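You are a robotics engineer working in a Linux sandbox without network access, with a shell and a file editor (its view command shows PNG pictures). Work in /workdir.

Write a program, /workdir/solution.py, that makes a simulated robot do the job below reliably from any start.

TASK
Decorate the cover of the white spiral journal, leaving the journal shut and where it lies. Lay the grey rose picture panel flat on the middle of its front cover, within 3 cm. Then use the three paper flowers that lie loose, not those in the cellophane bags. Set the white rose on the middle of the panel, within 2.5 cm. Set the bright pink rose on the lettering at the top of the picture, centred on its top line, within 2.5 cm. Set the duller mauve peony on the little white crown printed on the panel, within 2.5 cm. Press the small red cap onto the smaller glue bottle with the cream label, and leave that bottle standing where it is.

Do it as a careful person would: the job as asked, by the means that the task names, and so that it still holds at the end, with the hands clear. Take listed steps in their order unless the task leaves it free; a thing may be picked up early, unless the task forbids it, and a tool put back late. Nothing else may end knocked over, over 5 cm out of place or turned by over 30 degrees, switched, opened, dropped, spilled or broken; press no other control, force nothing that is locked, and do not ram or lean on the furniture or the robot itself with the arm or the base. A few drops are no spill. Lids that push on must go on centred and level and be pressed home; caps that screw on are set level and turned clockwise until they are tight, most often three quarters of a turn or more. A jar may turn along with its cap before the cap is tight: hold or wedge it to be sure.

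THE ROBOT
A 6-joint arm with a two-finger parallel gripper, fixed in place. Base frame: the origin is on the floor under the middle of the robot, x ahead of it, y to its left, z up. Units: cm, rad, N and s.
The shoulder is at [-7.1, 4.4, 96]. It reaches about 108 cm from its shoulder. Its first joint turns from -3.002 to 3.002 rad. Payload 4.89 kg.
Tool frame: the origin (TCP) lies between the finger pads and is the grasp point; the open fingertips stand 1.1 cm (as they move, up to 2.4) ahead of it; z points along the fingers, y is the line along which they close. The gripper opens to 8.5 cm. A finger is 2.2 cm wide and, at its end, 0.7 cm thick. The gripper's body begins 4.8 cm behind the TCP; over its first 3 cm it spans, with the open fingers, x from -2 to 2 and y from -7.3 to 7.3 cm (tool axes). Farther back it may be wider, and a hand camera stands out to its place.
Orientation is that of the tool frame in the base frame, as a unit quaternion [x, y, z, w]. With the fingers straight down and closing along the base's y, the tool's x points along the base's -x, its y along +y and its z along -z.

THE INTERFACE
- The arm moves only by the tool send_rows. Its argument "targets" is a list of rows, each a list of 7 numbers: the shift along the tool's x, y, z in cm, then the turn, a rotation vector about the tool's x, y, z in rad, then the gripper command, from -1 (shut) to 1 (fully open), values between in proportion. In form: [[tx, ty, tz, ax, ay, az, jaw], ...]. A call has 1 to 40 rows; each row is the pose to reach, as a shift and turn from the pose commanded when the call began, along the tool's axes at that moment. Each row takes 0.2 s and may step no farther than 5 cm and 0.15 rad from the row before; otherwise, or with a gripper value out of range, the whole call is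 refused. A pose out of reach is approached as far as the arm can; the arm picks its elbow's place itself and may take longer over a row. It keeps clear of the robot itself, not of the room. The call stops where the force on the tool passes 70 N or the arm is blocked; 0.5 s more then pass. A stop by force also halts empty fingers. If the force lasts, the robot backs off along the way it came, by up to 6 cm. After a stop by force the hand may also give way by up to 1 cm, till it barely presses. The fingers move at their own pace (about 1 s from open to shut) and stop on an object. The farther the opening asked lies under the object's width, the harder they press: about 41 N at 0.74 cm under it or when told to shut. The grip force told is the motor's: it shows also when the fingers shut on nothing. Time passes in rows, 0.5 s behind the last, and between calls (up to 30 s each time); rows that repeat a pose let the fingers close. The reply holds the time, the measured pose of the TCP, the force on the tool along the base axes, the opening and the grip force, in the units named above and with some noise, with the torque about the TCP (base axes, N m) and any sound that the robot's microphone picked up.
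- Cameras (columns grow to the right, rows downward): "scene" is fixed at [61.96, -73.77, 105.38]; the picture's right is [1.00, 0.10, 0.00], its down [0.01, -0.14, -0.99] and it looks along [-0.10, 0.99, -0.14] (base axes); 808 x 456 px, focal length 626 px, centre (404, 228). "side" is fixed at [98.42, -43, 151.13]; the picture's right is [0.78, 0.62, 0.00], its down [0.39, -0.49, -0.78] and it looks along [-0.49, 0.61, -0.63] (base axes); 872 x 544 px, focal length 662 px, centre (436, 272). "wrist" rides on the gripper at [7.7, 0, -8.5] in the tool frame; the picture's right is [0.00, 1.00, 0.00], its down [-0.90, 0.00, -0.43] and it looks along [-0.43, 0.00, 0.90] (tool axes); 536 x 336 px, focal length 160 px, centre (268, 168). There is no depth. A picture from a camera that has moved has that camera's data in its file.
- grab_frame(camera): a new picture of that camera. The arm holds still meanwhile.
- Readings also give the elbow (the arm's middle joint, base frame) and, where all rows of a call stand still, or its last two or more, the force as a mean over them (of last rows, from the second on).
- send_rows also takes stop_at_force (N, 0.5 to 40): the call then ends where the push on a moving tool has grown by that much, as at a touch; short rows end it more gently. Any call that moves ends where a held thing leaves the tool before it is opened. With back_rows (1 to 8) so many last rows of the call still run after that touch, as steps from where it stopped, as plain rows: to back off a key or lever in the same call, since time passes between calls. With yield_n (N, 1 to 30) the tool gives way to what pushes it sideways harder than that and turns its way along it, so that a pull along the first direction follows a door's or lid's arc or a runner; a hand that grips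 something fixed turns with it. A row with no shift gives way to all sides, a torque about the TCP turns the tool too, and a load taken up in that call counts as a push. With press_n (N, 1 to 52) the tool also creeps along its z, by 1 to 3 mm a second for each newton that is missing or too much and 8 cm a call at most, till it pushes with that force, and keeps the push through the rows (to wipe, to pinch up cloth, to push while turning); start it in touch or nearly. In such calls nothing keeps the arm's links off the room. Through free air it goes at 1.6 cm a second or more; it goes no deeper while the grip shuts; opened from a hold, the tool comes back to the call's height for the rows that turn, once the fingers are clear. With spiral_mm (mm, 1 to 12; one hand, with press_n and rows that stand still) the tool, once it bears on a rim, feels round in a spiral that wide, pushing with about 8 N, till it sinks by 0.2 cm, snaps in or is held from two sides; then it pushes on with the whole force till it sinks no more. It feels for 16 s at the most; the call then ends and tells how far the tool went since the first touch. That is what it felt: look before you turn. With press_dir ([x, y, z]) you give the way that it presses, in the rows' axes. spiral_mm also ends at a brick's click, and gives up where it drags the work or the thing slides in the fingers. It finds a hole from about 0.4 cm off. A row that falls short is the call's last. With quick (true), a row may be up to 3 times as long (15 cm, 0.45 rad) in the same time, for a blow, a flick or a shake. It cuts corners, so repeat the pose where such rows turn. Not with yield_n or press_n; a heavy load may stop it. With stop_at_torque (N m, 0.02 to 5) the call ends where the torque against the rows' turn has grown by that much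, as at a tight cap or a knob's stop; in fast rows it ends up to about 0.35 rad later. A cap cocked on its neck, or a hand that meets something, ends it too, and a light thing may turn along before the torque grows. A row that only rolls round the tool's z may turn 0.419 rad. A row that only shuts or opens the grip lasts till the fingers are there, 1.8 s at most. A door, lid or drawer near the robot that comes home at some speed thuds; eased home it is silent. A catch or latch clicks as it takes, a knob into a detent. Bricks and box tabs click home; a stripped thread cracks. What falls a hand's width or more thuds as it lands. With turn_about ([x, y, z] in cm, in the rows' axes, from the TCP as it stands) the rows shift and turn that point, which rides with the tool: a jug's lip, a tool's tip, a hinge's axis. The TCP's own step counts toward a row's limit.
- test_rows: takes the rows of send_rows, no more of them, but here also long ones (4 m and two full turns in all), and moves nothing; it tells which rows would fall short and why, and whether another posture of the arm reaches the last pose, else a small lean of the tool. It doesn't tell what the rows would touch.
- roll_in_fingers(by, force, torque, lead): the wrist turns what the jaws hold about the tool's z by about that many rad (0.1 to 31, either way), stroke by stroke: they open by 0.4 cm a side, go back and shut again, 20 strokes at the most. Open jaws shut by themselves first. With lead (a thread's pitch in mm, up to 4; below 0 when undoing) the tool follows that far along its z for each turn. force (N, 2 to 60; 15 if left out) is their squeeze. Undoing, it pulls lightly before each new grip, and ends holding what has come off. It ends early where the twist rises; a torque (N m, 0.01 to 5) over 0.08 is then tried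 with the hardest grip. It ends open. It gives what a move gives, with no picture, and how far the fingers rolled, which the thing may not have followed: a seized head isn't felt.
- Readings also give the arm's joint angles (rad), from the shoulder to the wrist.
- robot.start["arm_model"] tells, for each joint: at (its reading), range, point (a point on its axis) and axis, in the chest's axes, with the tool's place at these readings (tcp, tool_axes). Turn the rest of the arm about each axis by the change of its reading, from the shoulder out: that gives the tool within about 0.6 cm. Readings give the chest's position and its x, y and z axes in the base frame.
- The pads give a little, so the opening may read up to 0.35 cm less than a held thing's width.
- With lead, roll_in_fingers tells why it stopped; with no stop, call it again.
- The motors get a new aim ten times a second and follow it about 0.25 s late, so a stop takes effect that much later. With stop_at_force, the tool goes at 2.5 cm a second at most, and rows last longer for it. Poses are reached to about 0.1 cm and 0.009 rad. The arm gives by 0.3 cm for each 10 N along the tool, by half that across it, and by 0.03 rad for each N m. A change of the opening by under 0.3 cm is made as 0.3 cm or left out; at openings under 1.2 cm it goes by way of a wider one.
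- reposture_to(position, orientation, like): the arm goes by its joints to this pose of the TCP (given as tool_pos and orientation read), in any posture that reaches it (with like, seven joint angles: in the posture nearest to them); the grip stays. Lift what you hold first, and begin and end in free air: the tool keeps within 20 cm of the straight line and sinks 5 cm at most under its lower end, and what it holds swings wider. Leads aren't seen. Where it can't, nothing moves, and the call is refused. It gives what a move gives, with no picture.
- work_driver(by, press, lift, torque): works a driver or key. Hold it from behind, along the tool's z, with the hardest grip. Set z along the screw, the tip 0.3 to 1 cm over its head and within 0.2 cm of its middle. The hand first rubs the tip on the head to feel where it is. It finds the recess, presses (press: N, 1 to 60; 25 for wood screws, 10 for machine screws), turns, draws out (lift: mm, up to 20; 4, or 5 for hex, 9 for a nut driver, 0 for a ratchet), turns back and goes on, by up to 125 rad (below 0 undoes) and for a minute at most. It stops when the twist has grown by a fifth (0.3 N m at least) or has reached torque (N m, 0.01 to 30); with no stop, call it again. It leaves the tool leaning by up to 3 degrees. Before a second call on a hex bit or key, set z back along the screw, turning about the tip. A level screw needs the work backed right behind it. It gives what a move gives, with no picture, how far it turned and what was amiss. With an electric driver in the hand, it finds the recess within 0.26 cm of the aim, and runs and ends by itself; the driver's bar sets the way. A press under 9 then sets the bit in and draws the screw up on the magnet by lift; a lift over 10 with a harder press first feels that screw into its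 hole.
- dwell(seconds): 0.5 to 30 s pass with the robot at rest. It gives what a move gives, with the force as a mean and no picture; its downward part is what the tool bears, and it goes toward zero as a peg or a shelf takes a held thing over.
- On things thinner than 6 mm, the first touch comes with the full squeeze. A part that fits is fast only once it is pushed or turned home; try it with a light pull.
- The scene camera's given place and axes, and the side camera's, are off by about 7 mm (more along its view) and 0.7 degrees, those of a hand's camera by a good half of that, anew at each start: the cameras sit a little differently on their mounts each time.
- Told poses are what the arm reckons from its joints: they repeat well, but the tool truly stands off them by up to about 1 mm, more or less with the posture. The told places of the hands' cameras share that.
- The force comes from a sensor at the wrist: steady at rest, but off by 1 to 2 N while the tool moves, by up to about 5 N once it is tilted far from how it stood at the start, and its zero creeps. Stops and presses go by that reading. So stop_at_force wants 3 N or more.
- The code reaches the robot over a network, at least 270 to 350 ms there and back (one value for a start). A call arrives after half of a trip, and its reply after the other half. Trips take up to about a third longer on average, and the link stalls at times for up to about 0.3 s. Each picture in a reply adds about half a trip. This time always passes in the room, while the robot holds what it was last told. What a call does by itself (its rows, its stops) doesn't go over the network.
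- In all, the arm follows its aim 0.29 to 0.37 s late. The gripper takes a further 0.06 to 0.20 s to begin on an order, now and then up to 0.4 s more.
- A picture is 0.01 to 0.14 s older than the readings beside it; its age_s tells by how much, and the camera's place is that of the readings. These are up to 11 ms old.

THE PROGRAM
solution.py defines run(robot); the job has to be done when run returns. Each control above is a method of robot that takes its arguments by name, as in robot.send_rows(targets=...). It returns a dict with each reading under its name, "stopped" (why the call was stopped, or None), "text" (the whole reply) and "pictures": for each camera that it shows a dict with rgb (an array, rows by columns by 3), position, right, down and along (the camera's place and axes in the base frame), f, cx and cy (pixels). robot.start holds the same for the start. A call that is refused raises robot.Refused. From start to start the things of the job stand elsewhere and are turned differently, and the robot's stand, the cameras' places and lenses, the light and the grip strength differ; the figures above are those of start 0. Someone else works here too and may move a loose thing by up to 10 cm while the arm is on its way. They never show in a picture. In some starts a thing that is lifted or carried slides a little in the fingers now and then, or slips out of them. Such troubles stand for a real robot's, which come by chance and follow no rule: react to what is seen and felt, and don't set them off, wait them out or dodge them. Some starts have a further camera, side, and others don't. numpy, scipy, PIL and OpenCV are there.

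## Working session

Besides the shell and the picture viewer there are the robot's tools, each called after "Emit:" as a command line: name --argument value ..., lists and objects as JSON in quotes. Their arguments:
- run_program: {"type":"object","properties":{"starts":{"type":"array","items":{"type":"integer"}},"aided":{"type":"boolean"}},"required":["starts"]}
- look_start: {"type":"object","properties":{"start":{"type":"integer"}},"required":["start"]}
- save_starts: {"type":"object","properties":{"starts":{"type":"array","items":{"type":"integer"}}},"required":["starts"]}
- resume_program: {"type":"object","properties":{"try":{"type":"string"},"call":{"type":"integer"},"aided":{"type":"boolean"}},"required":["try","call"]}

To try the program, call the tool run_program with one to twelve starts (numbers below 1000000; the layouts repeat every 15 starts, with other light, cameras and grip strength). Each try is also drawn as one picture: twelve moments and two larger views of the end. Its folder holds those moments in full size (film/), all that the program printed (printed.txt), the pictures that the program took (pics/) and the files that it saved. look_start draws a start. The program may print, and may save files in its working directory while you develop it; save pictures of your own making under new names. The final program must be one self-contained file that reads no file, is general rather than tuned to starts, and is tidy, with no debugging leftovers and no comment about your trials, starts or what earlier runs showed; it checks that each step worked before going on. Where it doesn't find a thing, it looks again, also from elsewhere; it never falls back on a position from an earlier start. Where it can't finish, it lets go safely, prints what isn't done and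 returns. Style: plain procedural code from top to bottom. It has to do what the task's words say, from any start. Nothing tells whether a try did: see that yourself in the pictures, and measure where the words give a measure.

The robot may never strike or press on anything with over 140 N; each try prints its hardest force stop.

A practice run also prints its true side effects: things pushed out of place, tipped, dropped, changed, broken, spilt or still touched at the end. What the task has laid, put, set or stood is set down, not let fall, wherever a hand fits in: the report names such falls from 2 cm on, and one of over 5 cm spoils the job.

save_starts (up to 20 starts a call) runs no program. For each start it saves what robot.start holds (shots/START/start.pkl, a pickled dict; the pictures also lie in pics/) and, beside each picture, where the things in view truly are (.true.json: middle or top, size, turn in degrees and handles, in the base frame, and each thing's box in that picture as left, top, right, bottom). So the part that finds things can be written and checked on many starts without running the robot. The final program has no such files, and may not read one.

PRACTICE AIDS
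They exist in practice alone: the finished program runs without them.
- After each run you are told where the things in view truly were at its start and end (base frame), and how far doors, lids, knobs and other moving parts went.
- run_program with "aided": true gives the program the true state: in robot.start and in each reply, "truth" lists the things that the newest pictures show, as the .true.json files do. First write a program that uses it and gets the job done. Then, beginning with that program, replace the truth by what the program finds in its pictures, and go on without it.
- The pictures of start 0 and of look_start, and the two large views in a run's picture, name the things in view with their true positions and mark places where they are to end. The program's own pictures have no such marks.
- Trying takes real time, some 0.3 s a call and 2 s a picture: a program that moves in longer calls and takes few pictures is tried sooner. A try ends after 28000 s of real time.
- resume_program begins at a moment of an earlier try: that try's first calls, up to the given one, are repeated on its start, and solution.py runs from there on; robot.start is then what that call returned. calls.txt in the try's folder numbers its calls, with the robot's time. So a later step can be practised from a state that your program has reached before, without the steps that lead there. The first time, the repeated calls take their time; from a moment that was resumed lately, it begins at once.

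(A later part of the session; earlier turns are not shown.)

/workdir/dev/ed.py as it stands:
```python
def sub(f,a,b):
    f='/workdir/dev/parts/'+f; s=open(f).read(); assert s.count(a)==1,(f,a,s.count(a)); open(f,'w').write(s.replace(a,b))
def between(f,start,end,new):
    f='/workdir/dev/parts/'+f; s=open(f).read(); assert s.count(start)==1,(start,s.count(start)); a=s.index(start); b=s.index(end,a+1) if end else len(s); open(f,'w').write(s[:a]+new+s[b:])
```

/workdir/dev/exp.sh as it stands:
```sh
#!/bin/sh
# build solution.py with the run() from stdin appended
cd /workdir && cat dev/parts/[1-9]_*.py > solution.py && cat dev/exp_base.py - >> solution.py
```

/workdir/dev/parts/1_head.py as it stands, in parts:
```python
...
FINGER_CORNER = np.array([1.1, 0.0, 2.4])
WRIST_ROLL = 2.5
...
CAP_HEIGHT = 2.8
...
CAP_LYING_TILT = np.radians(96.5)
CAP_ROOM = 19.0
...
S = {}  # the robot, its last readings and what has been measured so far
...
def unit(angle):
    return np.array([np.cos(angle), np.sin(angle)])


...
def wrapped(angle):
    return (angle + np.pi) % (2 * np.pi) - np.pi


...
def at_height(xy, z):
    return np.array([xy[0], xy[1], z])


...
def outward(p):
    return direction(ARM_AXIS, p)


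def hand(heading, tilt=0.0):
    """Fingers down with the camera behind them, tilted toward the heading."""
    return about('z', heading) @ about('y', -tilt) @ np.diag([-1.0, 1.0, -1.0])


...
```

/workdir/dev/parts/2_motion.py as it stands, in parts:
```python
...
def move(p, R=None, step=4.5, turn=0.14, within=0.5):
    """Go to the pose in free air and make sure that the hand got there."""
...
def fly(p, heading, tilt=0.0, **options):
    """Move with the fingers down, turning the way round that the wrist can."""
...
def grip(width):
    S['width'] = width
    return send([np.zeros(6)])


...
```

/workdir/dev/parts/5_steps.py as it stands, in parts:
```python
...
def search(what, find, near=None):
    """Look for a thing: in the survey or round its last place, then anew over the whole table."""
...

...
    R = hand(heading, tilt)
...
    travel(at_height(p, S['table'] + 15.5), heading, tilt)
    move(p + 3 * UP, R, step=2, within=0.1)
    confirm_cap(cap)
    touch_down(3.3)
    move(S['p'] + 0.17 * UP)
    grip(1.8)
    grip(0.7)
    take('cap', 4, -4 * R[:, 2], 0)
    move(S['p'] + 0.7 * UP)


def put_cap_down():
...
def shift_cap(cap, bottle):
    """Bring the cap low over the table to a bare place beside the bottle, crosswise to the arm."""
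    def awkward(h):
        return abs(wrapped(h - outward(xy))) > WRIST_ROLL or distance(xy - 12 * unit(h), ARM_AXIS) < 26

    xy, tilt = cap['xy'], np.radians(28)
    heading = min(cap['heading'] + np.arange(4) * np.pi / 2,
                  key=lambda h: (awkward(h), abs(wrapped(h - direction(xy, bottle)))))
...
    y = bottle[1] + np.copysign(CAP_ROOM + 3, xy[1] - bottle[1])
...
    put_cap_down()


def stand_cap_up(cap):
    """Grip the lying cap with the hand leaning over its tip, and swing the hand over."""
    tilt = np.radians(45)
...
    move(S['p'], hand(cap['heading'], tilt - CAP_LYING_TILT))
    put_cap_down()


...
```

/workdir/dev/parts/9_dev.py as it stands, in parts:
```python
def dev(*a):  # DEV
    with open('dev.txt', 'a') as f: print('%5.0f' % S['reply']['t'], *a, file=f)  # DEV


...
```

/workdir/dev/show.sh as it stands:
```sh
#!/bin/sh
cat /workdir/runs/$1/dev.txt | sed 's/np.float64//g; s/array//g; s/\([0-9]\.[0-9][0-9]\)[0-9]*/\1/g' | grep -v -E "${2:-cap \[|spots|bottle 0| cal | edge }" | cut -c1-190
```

Emit:
run_program --starts '[3,2,1020,13]' --aided true

```text
start 3: the program ran to its end; ended at 965 s after 636 calls; force stops 0; side effects: none; picture: runs/057_start3/film.png
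truly, at the start (base frame, cm): rose picture panel middle [44.3, 57.8, 75.1], turned -90.0 degrees; front of the white journal top [96.0, 26.2, 77.0], turned -90.0 degrees; full-blown white paper rose middle [82.9, 42.5, 76.0], turned -90.0 degrees; full-blown pink paper rose middle [83.7, 45.8, 76.0], turned -90.0 degrees; back of the picture panel, along its top edge top [49.7, 57.8, 75.0], turned 90.0 degrees; paper peony middle [68.7, 44.0, 76.0], turned -90.0 degrees; lower right corner of the picture panel top [40.7, 55.0, 75.1], turned -90.0 degrees; paper glue bottle middle [33.7, 17.9, 80.6], turned -131.0 degrees; red nozzle cap middle [49.0, 0.0, 76.4], turned -90.0 degrees; ivory paper rosebud middle [70.6, 2.4, 75.7], turned -12.0 degrees; small pale pink paper rose middle [71.6, -0.1, 75.9], turned 89.0 degrees; small pale pink paper rose middle [72.8, 2.8, 75.9], turned -120.0 degrees; small pale pink paper rose middle [74.6, 3.8, 76.4], turned 119.0 degrees; pale pink paper rosebud middle [73.9, 0.8, 75.8], turned 155.0 degrees; small pale pink paper rose middle [75.0, -1.2, 75.9], turned 96.0 degrees; medium pale pink paper rose middle [76.0, 1.6, 76.0], turned -117.0 degrees
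truly, at the end (base frame, cm): rose picture panel middle [44.3, 57.8, 75.1], turned -90.0 degrees; front of the white journal top [96.0, 26.2, 77.0], turned -90.0 degrees; full-blown white paper rose middle [82.9, 42.5, 76.0], turned -90.0 degrees; full-blown pink paper rose middle [83.7, 45.8, 76.0], turned -90.0 degrees; back of the picture panel, along its top edge top [49.7, 57.8, 75.0], turned 90.0 degrees; paper peony middle [68.7, 44.0, 76.0], turned -90.0 degrees; lower right corner of the picture panel top [40.7, 55.0, 75.1], turned -90.0 degrees; paper glue bottle middle [33.7, 17.9, 80.6], turned -131.0 degrees; red nozzle cap middle [46.1, -2.3, 76.4], turned -154.0 degrees; ivory paper rosebud middle [70.6, 2.4, 75.7], turned -12.0 degrees; small pale pink paper rose middle [71.6, -0.1, 75.9], turned 89.0 degrees; small pale pink paper rose middle [72.8, 2.8, 75.9], turned -120.0 degrees; pale pink paper rosebud middle [73.9, 0.8, 75.8], turned 155.0 degrees; small pale pink paper rose middle [74.6, 3.8, 76.4], turned 119.0 degrees; small pale pink paper rose middle [75.0, -1.2, 75.9], turned 96.0 degrees; tacky glue bottle middle [72.0, -23.0, 81.5], turned 85.0 degrees
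truly, parts that move: white journal cover turns from 0 (shut) to 180 (open) degrees: -0 at the start, -0 to -0 on the way, -0 at the end; first chipboard page of the white journal turns from 0 (shut) to 180 (open) degrees: -0 at the start, -0 to -0 on the way, -0 at the end; second chipboard page of the white journal turns from 0 (shut) to 180 (open) degrees: -0 at the start, -0 to -0 on the way, -0 at the end; third chipboard page of the white journal turns from 0 (shut) to 180 (open) degrees: -0 at the start, -0 to -0 on the way, -0 at the end

start 2: the program ran to its end; ended at 771 s after 471 calls; force stops 0; side effects: none; picture: runs/057_start2/film.png
truly, at the start (base frame, cm): rose picture panel middle [28.0, 51.2, 75.1], turned -90.0 degrees; front of the white journal top [91.0, 21.2, 77.0], turned -90.0 degrees; full-blown white paper rose middle [77.9, 37.5, 76.0], turned -90.0 degrees; full-blown pink paper rose middle [78.7, 40.8, 76.0], turned -90.0 degrees; back of the picture panel, along its top edge top [33.4, 51.2, 75.0], turned 90.0 degrees; paper peony middle [54.1, 40.5, 76.0], turned -90.0 degrees; lower right corner of the picture panel top [24.4, 48.4, 75.1], turned -90.0 degrees; paper glue bottle middle [30.9, -14.9, 80.6], turned -172.0 degrees; white card offcut middle [52.5, 58.0, 75.0], its own corners [[52.2, 63.0, 75.0], [51.5, 53.1, 75.0], [52.9, 53.0, 75.0], [53.6, 62.9, 75.0]], 100% lying open
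truly, at the end (base frame, cm): rose picture panel middle [28.0, 51.2, 75.1], turned -90.0 degrees; front of the white journal top [91.0, 21.2, 77.0], turned -90.0 degrees; full-blown white paper rose middle [77.9, 37.5, 76.0], turned -90.0 degrees; full-blown pink paper rose middle [78.7, 40.8, 76.0], turned -90.0 degrees; back of the picture panel, along its top edge top [33.4, 51.2, 75.0], turned 90.0 degrees; paper peony middle [54.1, 40.5, 76.0], turned -90.0 degrees; lower right corner of the picture panel top [24.4, 48.4, 75.1], turned -90.0 degrees; paper glue bottle middle [30.9, -14.9, 80.6], turned -172.0 degrees; red nozzle cap middle [45.0, 4.1, 76.4], turned -44.0 degrees; ivory paper rosebud middle [65.6, -2.6, 75.7], turned -12.0 degrees; small pale pink paper rose middle [66.6, -5.1, 75.9], turned 89.0 degrees; small pale pink paper rose middle [67.8, -2.2, 75.9], turned -120.0 degrees; small pale pink paper rose middle [69.6, -1.2, 76.4], turned 119.0 degrees; pale pink paper rosebud middle [68.9, -4.2, 75.8], turned 155.0 degrees; small ivory paper rose middle [71.3, -0.4, 75.8], turned 30.0 degrees; medium pale pink paper rose middle [71.0, -3.4, 76.0], turned -117.0 degrees
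truly, parts that move: white journal cover turns from 0 (shut) to 180 (open) degrees: -0 at the start, -0 to -0 on the way, -0 at the end; first chipboard page of the white journal turns from 0 (shut) to 180 (open) degrees: -0 at the start, -0 to -0 on the way, -0 at the end; second chipboard page of the white journal turns from 0 (shut) to 180 (open) degrees: -0 at the start, -0 to -0 on the way, -0 at the end; third chipboard page of the white journal turns from 0 (shut) to 180 (open) degrees: -0 at the start, -0 to -0 on the way, -0 at the end; fourth chipboard page of the white journal turns from 0 (shut) to 180 (open) degrees: -0 at the start, -0 to -0 on the way, -0 at the end; fifth chipboard page of the white journal turns from 0 (shut) to 180 (open) degrees: -0 at the start, -0 to -0 on the way, -0 at the end; sixth chipboard page of the white journal turns from 0 (shut) to 180 (open) degrees: -0 at the start, -0 to -0 on the way, -0 at the end; seventh chipboard page of the white journal turns from 0 (shut) to 180 (open) degrees: -0 at the start, -0 to -0 on the way, -0 at the end

start 1020: the program ran to its end; ended at 786 s after 501 calls; force stops 0; side effects: none; picture: runs/057_start1020/film.png
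truly, at the start (base frame, cm): rose picture panel middle [37.4, 58.8, 75.1], turned -90.0 degrees; front of the white journal top [91.0, 26.2, 77.0], turned -90.0 degrees; full-blown white paper rose middle [77.9, 42.5, 76.0], turned -90.0 degrees; full-blown pink paper rose middle [78.7, 45.8, 76.0], turned -90.0 degrees; back of the picture panel, along its top edge top [42.8, 58.8, 75.0], turned 90.0 degrees; paper peony middle [58.5, 41.4, 76.0], turned -90.0 degrees; lower right corner of the picture panel top [33.8, 56.0, 75.1], turned -90.0 degrees; paper glue bottle middle [34.7, 12.8, 80.6], turned 157.0 degrees; red nozzle cap middle [44.0, 0.0, 76.4], turned -90.0 degrees
truly, at the end (base frame, cm): rose picture panel middle [37.4, 58.8, 75.1], turned -90.0 degrees; front of the white journal top [91.0, 26.2, 77.0], turned -90.0 degrees; full-blown white paper rose middle [77.9, 42.5, 76.0], turned -90.0 degrees; full-blown pink paper rose middle [78.7, 45.8, 76.0], turned -90.0 degrees; back of the picture panel, along its top edge top [42.8, 58.8, 75.0], turned 90.0 degrees; paper peony middle [58.5, 41.4, 76.0], turned -90.0 degrees; lower right corner of the picture panel top [33.8, 56.0, 75.1], turned -90.0 degrees; paper glue bottle middle [33.8, 13.4, 80.6], turned 155.0 degrees; red nozzle cap middle [37.2, 11.3, 75.4], turned -29.0 degrees; ivory paper rosebud middle [65.6, 2.4, 75.7], turned -12.0 degrees; small pale pink paper rose middle [66.6, -0.1, 75.9], turned 89.0 degrees; small pale pink paper rose middle [67.8, 2.8, 75.9], turned -120.0 degrees; small pale pink paper rose middle [69.6, 3.8, 76.4], turned 119.0 degrees; pale pink paper rosebud middle [68.9, 0.8, 75.8], turned 155.0 degrees; card sheet middle [65.9, 26.1, 75.2],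 its own corners [[51.7, 36.8, 75.2], [52.2, 14.8, 75.2], [80.2, 15.4, 75.2], [79.6, 37.4, 75.2]], 100% lying open; small ivory paper rose middle [71.3, 4.6, 75.8], turned 30.0 degrees
truly, parts that move: white journal cover turns from 0 (shut) to 180 (open) degrees: -0 at the start, -0 to -0 on the way, -0 at the end; first chipboard page of the white journal turns from 0 (shut) to 180 (open) degrees: -0 at the start, -0 to -0 on the way, -0 at the end; second chipboard page of the white journal turns from 0 (shut) to 180 (open) degrees: -0 at the start, -0 to -0 on the way, -0 at the end; third chipboard page of the white journal turns from 0 (shut) to 180 (open) degrees: -0 at the start, -0 to -0 on the way, -0 at the end; fourth chipboard page of the white journal turns from 0 (shut) to 180 (open) degrees: -0 at the start, -0 to -0 on the way, -0 at the end; fifth chipboard page of the white journal turns from 0 (shut) to 180 (open) degrees: -0 at the start, -0 to -0 on the way, -0 at the end; sixth chipboard page of the white journal turns from 0 (shut) to 180 (open) degrees: -0 at the start, -0 to -0 on the way, -0 at the end; seventh chipboard page of the white journal turns from 0 (shut) to 180 (open) degrees: -0 at the start, -0 to -0 on the way, -0 at the end
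Trouble: the cap is no longer where it was seen
Trouble: the hand cannot reach [40.9 -9.2 78.4]
Trouble: the hand cannot reach [40.9 -9.2 78.3]
Trouble: the hand cannot reach [40.9 -9.2 78.4]
Trouble: the hand cannot reach [40.9 -9.2 78.4]
Trouble: the hand cannot reach [40.9 -9.2 78.4]
Trouble: the hand cannot reach [40.9 -9.2 78.4]
Trouble: the hand cannot reach [40.9 -9.2 78.4]

start 13: the program ran to its end; ended at 1069 s after 660 calls; force stops 0; side effects: none; picture: runs/057_start13/film.png
truly, at the start (base frame, cm): rose picture panel middle [37.3, 51.5, 75.1], turned -90.0 degrees; front of the white journal top [91.0, 21.2, 77.0], turned -90.0 degrees; full-blown white paper rose middle [79.8, 35.4, 76.0], turned 67.0 degrees; full-blown pink paper rose middle [78.7, 40.8, 76.0], turned -90.0 degrees; back of the picture panel, along its top edge top [42.7, 51.5, 75.0], turned 90.0 degrees; paper peony middle [59.9, 37.0, 76.0], turned -90.0 degrees; lower right corner of the picture panel top [33.7, 48.7, 75.1], turned -90.0 degrees; paper glue bottle middle [44.9, 9.2, 80.6], turned 44.0 degrees; ivory paper rosebud middle [65.6, -2.6, 75.7], turned -12.0 degrees; small pale pink paper rose middle [69.6, -1.2, 76.4], turned 119.0 degrees; small pale pink paper rose middle [67.8, -2.2, 75.9], turned -120.0 degrees; small pale pink paper rose middle [66.6, -5.1, 75.9], turned 89.0 degrees; small ivory paper rose middle [71.3, -0.4, 75.8], turned 30.0 degrees; pale pink paper rosebud middle [68.9, -4.2, 75.8], turned 155.0 degrees; medium pale pink paper rose middle [71.0, -3.4, 76.0], turned -117.0 degrees; red nozzle cap middle [44.0, -5.0, 76.4], turned -90.0 degrees
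truly, at the end (base frame, cm): rose picture panel middle [37.3, 51.5, 75.1], turned -90.0 degrees; front of the white journal top [91.0, 21.2, 77.0], turned -90.0 degrees; full-blown white paper rose middle [79.8, 35.4, 76.0], turned 67.0 degrees; full-blown pink paper rose middle [78.7, 40.8, 76.0], turned -90.0 degrees; back of the picture panel, along its top edge top [42.7, 51.5, 75.0], turned 90.0 degrees; paper peony middle [59.9, 37.0, 76.0], turned -90.0 degrees; lower right corner of the picture panel top [33.7, 48.7, 75.1], turned -90.0 degrees; paper glue bottle middle [44.9, 8.4, 80.6], turned 49.0 degrees; red nozzle cap middle [45.7, -9.6, 76.4], turned 56.0 degrees; ivory paper rosebud middle [65.6, -2.6, 75.7], turned -12.0 degrees; small pale pink paper rose middle [66.6, -5.1, 75.9], turned 89.0 degrees; small pale pink paper rose middle [67.8, -2.2, 75.9], turned -120.0 degrees; pale pink paper rosebud middle [68.9, -4.2, 75.8], turned 155.0 degrees; small pale pink paper rose middle [70.0, -6.2, 75.9], turned 96.0 degrees; tacky glue bottle middle [67.0, -28.0, 81.5], turned 85.0 degrees; small pale pink paper rose middle [69.6, -1.2, 76.4], turned 119.0 degrees
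truly, parts that move: white journal cover turns from 0 (shut) to 180 (open) degrees: -0 at the start, -0 to -0 on the way, -0 at the end; first chipboard page of the white journal turns from 0 (shut) to 180 (open) degrees: -0 at the start, -0 to -0 on the way, -0 at the end; second chipboard page of the white journal turns from 0 (shut) to 180 (open) degrees: -0 at the start, -0 to -0 on the way, -0 at the end; third chipboard page of the white journal turns from 0 (shut) to 180 (open) degrees: -0 at the start, -0 to -0 on the way, -0 at the end; fourth chipboard page of the white journal turns from 0 (shut) to 180 (open) degrees: -0 at the start, -0 to -0 on the way, -0 at the end; fifth chipboard page of the white journal turns from 0 (shut) to 180 (open) degrees: -0 at the start, -0 to -0 on the way, -0 at the end; sixth chipboard page of the white journal turns from 0 (shut) to 180 (open) degrees: -0 at the start, -0 to -0 on the way, -0 at the end; seventh chipboard page of the white journal turns from 0 (shut) to 180 (open) degrees: -0 at the start, -0 to -0 on the way, -0 at the end
```

```bash
cd /workdir/dev; for R in $(ls ../runs | tail -4); do echo $R; grep -E "==|TROUBLE|STOP|left" ../runs/$R/dev.txt | sed "s/; the commanded.*//; s/yaw [-0-9.]* //; s/ foot.*//" | cut -c1-130 | head -32; done
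```

```text
057_start1020
  157  left TRUE [35.5, 15.9, 75.4] tilt 96
  157 == trial 0 bottle [34.7 12.8] TRUE [35.5, 15.9, 75.4] tilt 96
  180 TROUBLE the cap is no longer where it was seen
  236  left TRUE [40.2, 33.9, 75.4] tilt 96
  289  left TRUE [41.6, 32.8, 76.4] tilt 0
  320 == result True TRUE [34.7, 12.8, 80.6] tilt 0
  400  left TRUE [37.0, 11.2, 75.4] tilt 96
  400 == trial 1 bottle [34.7 12.8] TRUE [37.0, 11.2, 75.4] tilt 96
  445 TROUBLE the hand cannot reach [40.9 -9.2 78.4]
  500 TROUBLE the hand cannot reach [40.9 -9.2 78.3]
  555 TROUBLE the hand cannot reach [40.9 -9.2 78.4]
  610 TROUBLE the hand cannot reach [40.9 -9.2 78.4]
  664 TROUBLE the hand cannot reach [40.9 -9.2 78.4]
  719 TROUBLE the hand cannot reach [40.9 -9.2 78.4]
  773 TROUBLE the hand cannot reach [40.9 -9.2 78.4]
  773 == result False TRUE [33.8, 13.4, 80.6] tilt 0
057_start13
  159  left TRUE [44.6, 11.6, 75.4] tilt 96
  159 == trial 0 bottle [44.8  9.3] TRUE [44.6, 11.6, 75.4] tilt 96
  217  left TRUE [40.2, 30.3, 75.4] tilt 96
  274  left TRUE [39.7, 31.1, 75.4] tilt 96
  334  left TRUE [39.9, 35.3, 75.4] tilt 96
  392  left TRUE [38.5, 32.0, 75.4] tilt 96
  447  left TRUE [37.4, 33.3, 76.4] tilt 0
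  477 == result True TRUE [44.9, 8.4, 80.6] tilt 0
  556  left TRUE [45.0, 12.3, 75.4] tilt 96
  556 == trial 1 bottle [44.8  9.3] TRUE [45.0, 12.3, 75.4] tilt 96
  614  left TRUE [40.1, 30.3, 75.4] tilt 96
  671  left TRUE [43.0, 29.0, 75.4] tilt 96
  730  left TRUE [39.3, 31.6, 75.4] tilt 96
  786  left TRUE [38.1, 32.8, 76.4] tilt 0
  814 == result True TRUE [44.9, 8.4, 80.6] tilt 0
  900  left TRUE [27.1, -9.6, 75.4] tilt 96
  900 == trial 2 bottle [44.8  9.3] TRUE [27.1, -9.6, 75.4] tilt 96
  965  left TRUE [44.4, -11.6, 75.4] tilt 96
 1026  left TRUE [45.7, -9.6, 76.4] tilt 0
 1054 == result True TRUE [44.9, 8.4, 80.6] tilt 0
057_start2
  147 STOP [ 31.35 -20.02  91.92] 0.87 0.1 stopped in row 13: the held thing left the tool
  158 == setup trouble the cap is not in the fingers
  158 == trial 0 bottle [ 30.9 -14.9] TRUE [43.7, -19.2, 75.4] tilt 96
  276  left TRUE [40.1, -35.9, 75.4] tilt 96
  335  left TRUE [40.9, -34.8, 76.4] tilt 0
  362 == result True TRUE [30.9, -14.9, 80.6] tilt 0
  371 STOP [ 42.77 -10.82  93.85] 0.0 21.9 stopped in row 13: the held thing left the tool
  372 == setup trouble the cap is not in the fingers
  372 == trial 1 bottle [ 30.9 -14.9] TRUE [42.4, -14.8, 76.4] tilt 0
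  402 == result True TRUE [30.9, -14.9, 80.6] tilt 0
  470 STOP [36.92  8.93 92.05] 0.84 0.1 stopped in row 12: the held thing left the tool
  481 == setup trouble the cap is not in the fingers
  481 == trial 2 bottle [ 30.9 -14.9] TRUE [33.1, 14.5, 75.4] tilt 96
  550  left TRUE [45.6, 5.7, 75.4] tilt 96
  604  left TRUE [45.2, 6.4, 75.4] tilt 96
  665  left TRUE [45.2, 5.6, 75.4] tilt 96
  723  left TRUE [45.1, 4.1, 76.4] tilt 0
  756 == result True TRUE [30.9, -14.9, 80.6] tilt 0
057_start3
  147  left TRUE [35.3, 13.9, 75.4] tilt 96
  147 == trial 0 bottle [33.7 17.9] TRUE [35.3, 13.9, 75.4] tilt 96
  202  left TRUE [45.9, -2.8, 75.4] tilt 96
  258  left TRUE [45.5, -3.2, 75.4] tilt 96
  312  left TRUE [45.9, -2.5, 75.4] tilt 96
  365  left TRUE [46.0, -2.6, 75.4] tilt 96
  423  left TRUE [46.2, -1.7, 76.4] tilt 0
  450 == result True TRUE [33.7, 17.9, 80.6] tilt 0
  525  left TRUE [34.0, 14.0, 75.4] tilt 96
  525 == trial 1 bottle [33.7 17.9] TRUE [34.0, 14.0, 75.4] tilt 96
  588  left TRUE [45.7, -4.1, 75.4] tilt 96
  644  left TRUE [45.8, -2.4, 76.4] tilt 0
  670 == result True TRUE [33.7, 17.9, 80.6] tilt 0
  747  left TRUE [32.7, -7.5, 75.4] tilt 96
  747 == trial 2 bottle [33.7 17.9] TRUE [32.7, -7.5, 75.4] tilt 96
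  812  left TRUE [45.5, -4.1, 75.4] tilt 96
  868  left TRUE [45.8, -3.7, 75.4] tilt 96
  923  left TRUE [46.1, -2.2, 76.4] tilt 0
  950 == result True TRUE [33.7, 17.9, 80.6] tilt 0
```

```bash
cd /workdir/dev; python3 - <<'E'
from ed import *
sub('5_steps.py', '''    move(np.array([max(S['p'][0], x - 4), y, S['p'][2]]), step=1.5)
    place = np.array([x, y, S['p'][2]])
    headings = outward(place) + heading - cap['heading'] + np.array([-0.5, 0.5]) * np.pi
    fly(place, min(headings, key=lambda h: (awkward(h), abs(wrapped(h - heading)))), tilt, step=1.5)
    put_cap_down()
''', '''    aside, place = (np.array([ahead, y, S['p'][2]]) for ahead in (max(S['p'][0], x - 4), x))
    roll = wrapped(heading - outward(xy))
    crosswise = min(wrapped(heading - cap['heading'] + np.array([-0.5, 0.5]) * np.pi),
                    key=lambda r: (abs(r) > WRIST_ROLL, abs(r - roll)))
    fly(aside, outward(aside) + roll, tilt, step=1.5)
    fly(place, outward(place) + crosswise, tilt, step=1.5)
    put_cap_down()
''')
sub('5_steps.py', '''def pinch_cap_rim(cap, heading, tilt):
    """Take the cap at its wide end with the lowest corners of the tilted fingertips, and lift it just clear."""
    R = hand(heading, tilt)
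    rim = cap['xy'] + cap['lying'] * CAP_RIM * np.cos(heading - cap['heading']) * unit(heading)
    p = at_height(rim, S['table']) - R @ FINGER_CORNER
''', '''def pinch_cap(cap, heading, tilt):
    """Take the cap near its wide end with the lowest corners of the tilted fingertips, and lift it just clear."""
    R = hand(heading, tilt)
    spot = cap['xy'] + cap['lying'] * CAP_PINCH * np.cos(heading - cap['heading']) * unit(heading)
    p = at_height(spot, S['table']) - R @ FINGER_CORNER
''')
sub('5_steps.py', "    pinch_cap_rim(cap, heading, tilt)\n", "    pinch_cap(cap, heading, tilt)\n")
sub('5_steps.py', "    pinch_cap_rim(cap, cap['heading'], tilt)\n", "    pinch_cap(cap, cap['heading'], tilt)\n")
sub('5_steps.py', "    grip(0.9)\n", "    grip(0.7)\n")
sub('1_head.py', "CAP_RIM = 1.05\n", "CAP_PINCH = 0.3\n")
E
sed -i 's/pinch_cap_rim/pinch_cap/' exp_cap2.py; sed -i 's/TRIALS = 4/TRIALS = 5/' exp_cap.py
cat > capstat.sh <<'E'
#!/bin/sh
# per run: the outcome of each shift (s) and swing (W)
for R in $(ls /workdir/runs | tail -$1); do echo -n "$R: "; python3 - /workdir/runs/$R/dev.txt <<'P'
import sys,re
o=[];kind=''
for l in open(sys.argv[1]):
    if ' set ' in l:
        m=re.search(r'\] (2\.\d+) TRUE.*tilt (\d+) foot ([\d.]+)',l); kind='W(%s,%.1f)'%(m.group(2),float(m.group(3))-75) if float(m.group(1))<2.5 else 's'
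    elif ' left TRUE' in l: o.append(kind+('+' if re.search(r'tilt [0-9] ',l) else '-' if kind!='s' else ''))
    elif 'TROUBLE' in l or 'setup trouble' in l: o.append('['+l.split(None,1)[1].strip()[:46]+']')
    elif '== result' in l: o.append('=>'+l.split()[3][0]+' |')
print(' '.join(o)[:900])
P
done
E
sh exp.sh < exp_cap.py; python3 -c "import sys; sys.path.insert(0,'/workdir'); import solution"
```

```text
(no output)
```

Emit:
run_program --starts '[1000,2,3]' --aided true

```text
start 1000: the program ran to its end; ended at 1106 s after 746 calls; force stops 1, the hardest at 70 N; side effects: none; picture: runs/058_start1000/film.png
truly, at the start (base frame, cm): rose picture panel middle [46.0, 54.0, 75.1], turned -90.0 degrees; front of the white journal top [96.0, 21.2, 77.0], turned -90.0 degrees; full-blown white paper rose middle [82.9, 37.5, 76.0], turned -90.0 degrees; full-blown pink paper rose middle [83.7, 40.8, 76.0], turned -90.0 degrees; back of the picture panel, along its top edge top [51.4, 54.0, 75.0], turned 90.0 degrees; paper peony middle [60.4, 40.8, 76.0], turned -90.0 degrees; lower right corner of the picture panel top [42.4, 51.2, 75.1], turned -90.0 degrees; paper glue bottle middle [37.5, -8.1, 80.6], turned 132.0 degrees
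truly, at the end (base frame, cm): rose picture panel middle [46.0, 54.0, 75.1], turned -90.0 degrees; front of the white journal top [96.0, 21.2, 77.0], turned -90.0 degrees; full-blown white paper rose middle [82.9, 37.5, 76.0], turned -90.0 degrees; full-blown pink paper rose middle [83.7, 40.8, 76.0], turned -90.0 degrees; back of the picture panel, along its top edge top [51.4, 54.0, 75.0], turned 90.0 degrees; paper peony middle [60.4, 40.8, 76.0], turned -90.0 degrees; lower right corner of the picture panel top [42.4, 51.2, 75.1], turned -90.0 degrees; paper glue bottle middle [37.3, -8.3, 80.6], turned 132.0 degrees; red nozzle cap middle [37.3, -8.3, 85.7], turned 17.0 degrees; ivory paper rosebud middle [70.6, -2.6, 75.7], turned -12.0 degrees; small pale pink paper rose middle [71.6, -5.1, 75.9], turned 89.0 degrees; small pale pink paper rose middle [72.8, -2.2, 75.9], turned -120.0 degrees; pale pink paper rosebud middle [73.9, -4.2, 75.8], turned 155.0 degrees; small pale pink paper rose middle [74.6, -1.2, 76.4], turned 119.0 degrees; small pale pink paper rose middle [75.0, -6.2, 75.9], turned 96.0 degrees; tacky glue bottle middle [72.0, -28.0, 81.5], turned 85.0 degrees
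truly, parts that move: white journal cover turns from 0 (shut) to 180 (open) degrees: -0 at the start, -0 to -0 on the way, -0 at the end; first chipboard page of the white journal turns from 0 (shut) to 180 (open) degrees: -0 at the start, -0 to -0 on the way, -0 at the end; second chipboard page of the white journal turns from 0 (shut) to 180 (open) degrees: -0 at the start, -0 to -0 on the way, -0 at the end; third chipboard page of the white journal turns from 0 (shut) to 180 (open) degrees: -0 at the start, -0 to -0 on the way, -0 at the end; fourth chipboard page of the white journal turns from 0 (shut) to 180 (open) degrees: -0 at the start, -0 to -0 on the way, -0 at the end; fifth chipboard page of the white journal turns from 0 (shut) to 180 (open) degrees: -0 at the start, -0 to -0 on the way, -0 at the end
Trouble: the hand cannot reach [42.1 12.9 82.5]
Trouble: the hand was stopped: stopped in row 8: the force on the tool passed its limit at 70 N (the readings are from after the stop); the commanded pose is now the measured one
Trouble: the cap is not in the fingers
Trouble: the cap is not in the fingers
True

start 2: the program ran to its end; ended at 1193 s after 741 calls; force stops 0; side effects: none; picture: runs/058_start2/film.png
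truly, at the start (base frame, cm): rose picture panel middle [28.0, 51.2, 75.1], turned -90.0 degrees; front of the white journal top [91.0, 21.2, 77.0], turned -90.0 degrees; full-blown white paper rose middle [77.9, 37.5, 76.0], turned -90.0 degrees; full-blown pink paper rose middle [78.7, 40.8, 76.0], turned -90.0 degrees; back of the picture panel, along its top edge top [33.4, 51.2, 75.0], turned 90.0 degrees; paper peony middle [54.1, 40.5, 76.0], turned -90.0 degrees; lower right corner of the picture panel top [24.4, 48.4, 75.1], turned -90.0 degrees; paper glue bottle middle [30.9, -14.9, 80.6], turned -172.0 degrees; white card offcut middle [52.5, 58.0, 75.0], its own corners [[52.2, 63.0, 75.0], [51.5, 53.1, 75.0], [52.9, 53.0, 75.0], [53.6, 62.9, 75.0]], 100% lying open
truly, at the end (base frame, cm): rose picture panel middle [28.0, 51.2, 75.1], turned -90.0 degrees; front of the white journal top [91.0, 21.2, 77.0], turned -90.0 degrees; full-blown white paper rose middle [77.9, 37.5, 76.0], turned -90.0 degrees; full-blown pink paper rose middle [78.7, 40.8, 76.0], turned -90.0 degrees; back of the picture panel, along its top edge top [33.4, 51.2, 75.0], turned 90.0 degrees; paper peony middle [54.1, 40.5, 76.0], turned -90.0 degrees; lower right corner of the picture panel top [24.4, 48.4, 75.1], turned -90.0 degrees; paper glue bottle middle [30.8, -14.9, 80.6], turned -172.0 degrees; red nozzle cap middle [30.8, -14.9, 85.7], turned -1.0 degrees; tacky glue bottle middle [67.0, -28.0, 81.5], turned 85.0 degrees; ivory paper rosebud middle [65.6, -2.6, 75.7], turned -12.0 degrees; small pale pink paper rose middle [66.6, -5.1, 75.9], turned 89.0 degrees; bone folder middle [54.5, -43.3, 75.2], turned 82.0 degrees; small pale pink paper rose middle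 [67.8, -2.2, 75.9], turned -120.0 degrees
truly, parts that move: white journal cover turns from 0 (shut) to 180 (open) degrees: -0 at the start, -0 to -0 on the way, -0 at the end; first chipboard page of the white journal turns from 0 (shut) to 180 (open) degrees: -0 at the start, -0 to -0 on the way, -0 at the end; second chipboard page of the white journal turns from 0 (shut) to 180 (open) degrees: -0 at the start, -0 to -0 on the way, -0 at the end; third chipboard page of the white journal turns from 0 (shut) to 180 (open) degrees: -0 at the start, -0 to -0 on the way, -0 at the end; fourth chipboard page of the white journal turns from 0 (shut) to 180 (open) degrees: -0 at the start, -0 to -0 on the way, -0 at the end; fifth chipboard page of the white journal turns from 0 (shut) to 180 (open) degrees: -0 at the start, -0 to -0 on the way, -0 at the end; sixth chipboard page of the white journal turns from 0 (shut) to 180 (open) degrees: -0 at the start, -0 to -0 on the way, -0 at the end; seventh chipboard page of the white journal turns from 0 (shut) to 180 (open) degrees: -0 at the start, -0 to -0 on the way, -0 at the end
Trouble: the cap is not in the fingers
Trouble: the cap would not stand up
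Trouble: the cap is not in the fingers
Trouble: the hand cannot reach [43.1  6.8 82.2]
True

start 3: the program ran to its end; ended at 1234 s after 814 calls; force stops 1, the hardest at 70 N; side effects: none; picture: runs/058_start3/film.png
truly, at the start (base frame, cm): rose picture panel middle [44.3, 57.8, 75.1], turned -90.0 degrees; front of the white journal top [96.0, 26.2, 77.0], turned -90.0 degrees; full-blown white paper rose middle [82.9, 42.5, 76.0], turned -90.0 degrees; full-blown pink paper rose middle [83.7, 45.8, 76.0], turned -90.0 degrees; back of the picture panel, along its top edge top [49.7, 57.8, 75.0], turned 90.0 degrees; paper peony middle [68.7, 44.0, 76.0], turned -90.0 degrees; lower right corner of the picture panel top [40.7, 55.0, 75.1], turned -90.0 degrees; paper glue bottle middle [33.7, 17.9, 80.6], turned -131.0 degrees; red nozzle cap middle [49.0, 0.0, 76.4], turned -90.0 degrees; ivory paper rosebud middle [70.6, 2.4, 75.7], turned -12.0 degrees; small pale pink paper rose middle [71.6, -0.1, 75.9], turned 89.0 degrees; small pale pink paper rose middle [72.8, 2.8, 75.9], turned -120.0 degrees; small pale pink paper rose middle [74.6, 3.8, 76.4], turned 119.0 degrees; pale pink paper rosebud middle [73.9, 0.8, 75.8], turned 155.0 degrees; small pale pink paper rose middle [75.0, -1.2, 75.9], turned 96.0 degrees; medium pale pink paper rose middle [76.0, 1.6, 76.0], turned -117.0 degrees
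truly, at the end (base frame, cm): rose picture panel middle [44.3, 57.8, 75.1], turned -90.0 degrees; front of the white journal top [96.0, 26.2, 77.0], turned -90.0 degrees; full-blown white paper rose middle [82.9, 42.5, 76.0], turned -90.0 degrees; full-blown pink paper rose middle [83.7, 45.8, 76.0], turned -90.0 degrees; back of the picture panel, along its top edge top [49.7, 57.8, 75.0], turned 90.0 degrees; paper peony middle [68.7, 44.0, 76.0], turned -90.0 degrees; lower right corner of the picture panel top [40.7, 55.0, 75.1], turned -90.0 degrees; paper glue bottle middle [33.8, 17.9, 80.6], turned -131.0 degrees; red nozzle cap middle [33.8, 17.9, 85.7], turned 63.0 degrees; card sheet middle [70.9, 26.1, 75.2], its own corners [[56.7, 36.8, 75.2], [57.2, 14.8, 75.2], [85.2, 15.4, 75.2], [84.6, 37.4, 75.2]], 100% lying open
truly, parts that move: white journal cover turns from 0 (shut) to 180 (open) degrees: -0 at the start, -0 to -0 on the way, -0 at the end; first chipboard page of the white journal turns from 0 (shut) to 180 (open) degrees: -0 at the start, -0 to -0 on the way, -0 at the end; second chipboard page of the white journal turns from 0 (shut) to 180 (open) degrees: -0 at the start, -0 to -0 on the way, -0 at the end; third chipboard page of the white journal turns from 0 (shut) to 180 (open) degrees: -0 at the start, -0 to -0 on the way, -0 at the end
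Trouble: the hand was stopped: stopped in row 1: the force on the tool passed its limit at 70 N (the readings are from after the stop); the commanded pose is now the measured one
Trouble: the hand cannot reach [43.4 -3.9 82.2]
True
```

```bash
cd /workdir/dev; sh capstat.sh 3
```

```text
058_start1000: [setup trouble the cap is not in the fingers] s W(1,0.9)- W(1,0.9)- W(3,0.7)+ =>T | [TROUBLE the hand cannot reach [42.1 12.9 82.5]] [TROUBLE the hand was stopped: stopped in row 8] W(1,0.9)- W(1,0.8)+ =>T | [setup trouble the cap is not in the fingers] =>T | s W(4,0.7)+ =>T | s [TROUBLE the cap is not in the fingers] =>T | [TROUBLE the cap is not in the fingers]
058_start2: [setup trouble the cap is not in the fingers] =>T | [TROUBLE the cap is not in the fingers] s W(1,0.9)+ =>T | s W(2,0.8)- s W(0,0.8)- s W(1,0.8)+ [TROUBLE the cap would not stand up] =>T | [TROUBLE the cap is not in the fingers] [TROUBLE the hand cannot reach [43.1  6.8 82.2]] W(2,0.6)+ =>T | [setup trouble the cap is not in the fingers] =>T |
058_start3: s W(2,0.7)- s W(5,0.6)- W(2,0.7)+ =>T | s W(0,0.9)+ =>T | [TROUBLE the hand was stopped: stopped in row 1] s W(1,0.8)+ =>T | s W(1,0.8)- W(1,0.9)+ =>T | [TROUBLE the hand cannot reach [43.4 -3.9 82.2]] W(2,0.8)+ =>T |
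```

```bash
cd /workdir/dev; for R in 058_start1000 058_start3 058_start2; do echo $R; sh show.sh $R '^ *[0-9]+   cap \[| bottle [0a]|spots|cal | edge ' | sed "s/np.True_/T/; s/np.False_/F/; s/'xy'://; s/'z': ([0-9.]*),//; s/; the commanded.*//; s/yaw [-0-9.]* //" | grep -B4 -E "TROUBLE the hand" | cut -c1-135; done; sed -n '/^def shift_cap/,/^def stand_cap_up/p' parts/5_steps.py
```

```text
058_start1000
  364  cap at { ([45.13,  2.74]),  'lying': T, 'heading': (2.57)} TRUE [45.3, 2.8, 75.4] tilt 96 foot 74.7
  379    hold cap [45.27  2.86 77.76] 2.85 41.8 TRUE [45.2, 2.9, 75.4] tilt 96 foot 74.7
  392    hold cap [44.28 13.75 78.5 ] 2.8 39.6 TRUE [44.3, 13.7, 76.1] tilt 98 foot 75.3
  394  set [44.3  13.74 77.88] [-0.2, 0.6, 1.3] 2.66 TRUE [44.3, 13.7, 75.5] tilt 98 foot 74.7
  403 TROUBLE the hand cannot reach [42.1 12.9 82.5]
  418  cap at { ([44.44, 13.40]),  'lying': T, 'heading': (-1.14)} TRUE [44.2, 13.7, 75.4] tilt 96 foot 74.7
  436    hold cap [44.15 13.95 77.65] 1.2 24.4 TRUE [44.3, 13.7, 75.4] tilt 96 foot 74.7
  440 STOP [44.18 13.94 78.33] 1.07 20.5 stopped in row 8: the force on the tool passed its limit at 70 N (the readings are from after 
  440 TROUBLE the hand was stopped: stopped in row 8: the force on the tool passed its limit at 70 N (the readings are from after the s
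058_start3
  571 == trial 2 bottle [33.7 17.9] TRUE [39.7, 35.1, 75.4] tilt 96 foot 74.4
  588  cap at { ([39.75, 34.79]),  'lying': T, 'heading': (-1.35)} TRUE [39.7, 35.1, 75.4] tilt 96 foot 74.4
  606    hold cap [39.8  34.7  77.84] 1.2 18.0 TRUE [39.7, 35.1, 75.4] tilt 96 foot 74.4
  608 STOP [39.84 34.89 78.41] 0.15 14.0 stopped in row 1: the force on the tool passed its limit at 70 N (the readings are from after 
  608 TROUBLE the hand was stopped: stopped in row 1: the force on the tool passed its limit at 70 N (the readings are from after the s
--
 1009  cap at { ([47.65, 17.79]),  'lying': T, 'heading': (-2.32)} TRUE [47.9, 18.1, 75.4] tilt 96 foot 74.4
 1025    hold cap [47.8  17.66 77.69] 2.85 37.9 TRUE [47.7, 17.8, 75.5] tilt 96 foot 74.4
 1039    hold cap [45.75 -4.11 78.36] 2.85 38.2 TRUE [46.0, -4.1, 76.1] tilt 96 foot 75.1
 1041  set [45.71 -4.09 77.65] [-0.1, 2.2, 1.4] 2.66 TRUE [45.9, -4.1, 75.4] tilt 96 foot 74.4
 1050 TROUBLE the hand cannot reach [43.4 -3.9 82.2]
058_start2
  922  cap at { ([42.50,  8.17]),  'lying': T, 'heading': (-2.44)} TRUE [42.8, 8.3, 75.4] tilt 96 foot 74.4
  940    hold cap [42.38  8.3  77.69] 2.83 26.2 TRUE [42.5, 8.1, 75.4] tilt 96 foot 74.4
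  950    hold cap [45.4   7.18 78.36] 2.83 26.0 TRUE [45.6, 7.2, 76.1] tilt 96 foot 75.1
  952  set [45.4   7.17 77.67] [-1.9, -0.8, 3.2] 2.66 TRUE [45.6, 7.2, 75.4] tilt 96 foot 74.4
  962 TROUBLE the hand cannot reach [43.1  6.8 82.2]
def shift_cap(cap, bottle):
    """Bring the cap low over the table to a bare place beside the bottle, crosswise to the arm."""
    def awkward(h):
        return abs(wrapped(h - outward(xy))) > WRIST_ROLL or distance(xy - 12 * unit(h), ARM_AXIS) < 26

    xy, tilt = cap['xy'], np.radians(28)
    heading = min(cap['heading'] + np.arange(4) * np.pi / 2,
                  key=lambda h: (awkward(h), abs(wrapped(h - direction(xy, bottle)))))
    pinch_cap(cap, heading, tilt)
    y = bottle[1] + np.copysign(CAP_ROOM + 3, xy[1] - bottle[1])
    x = max(S['edge'] + 16, ARM_AXIS[0] + np.sqrt(max(40 ** 2 - y ** 2, 0)))
    aside, place = (np.array([ahead, y, S['p'][2]]) for ahead in (max(S['p'][0], x - 4), x))
    roll = wrapped(heading - outward(xy))
    crosswise = min(wrapped(heading - cap['heading'] + np.array([-0.5, 0.5]) * np.pi),
                    key=lambda r: (abs(r) > WRIST_ROLL, abs(r - roll)))
    fly(aside, outward(aside) + roll, tilt, step=1.5)
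    fly(place, outward(place) + crosswise, tilt, step=1.5)
    put_cap_down()


def stand_cap_up(cap):
```

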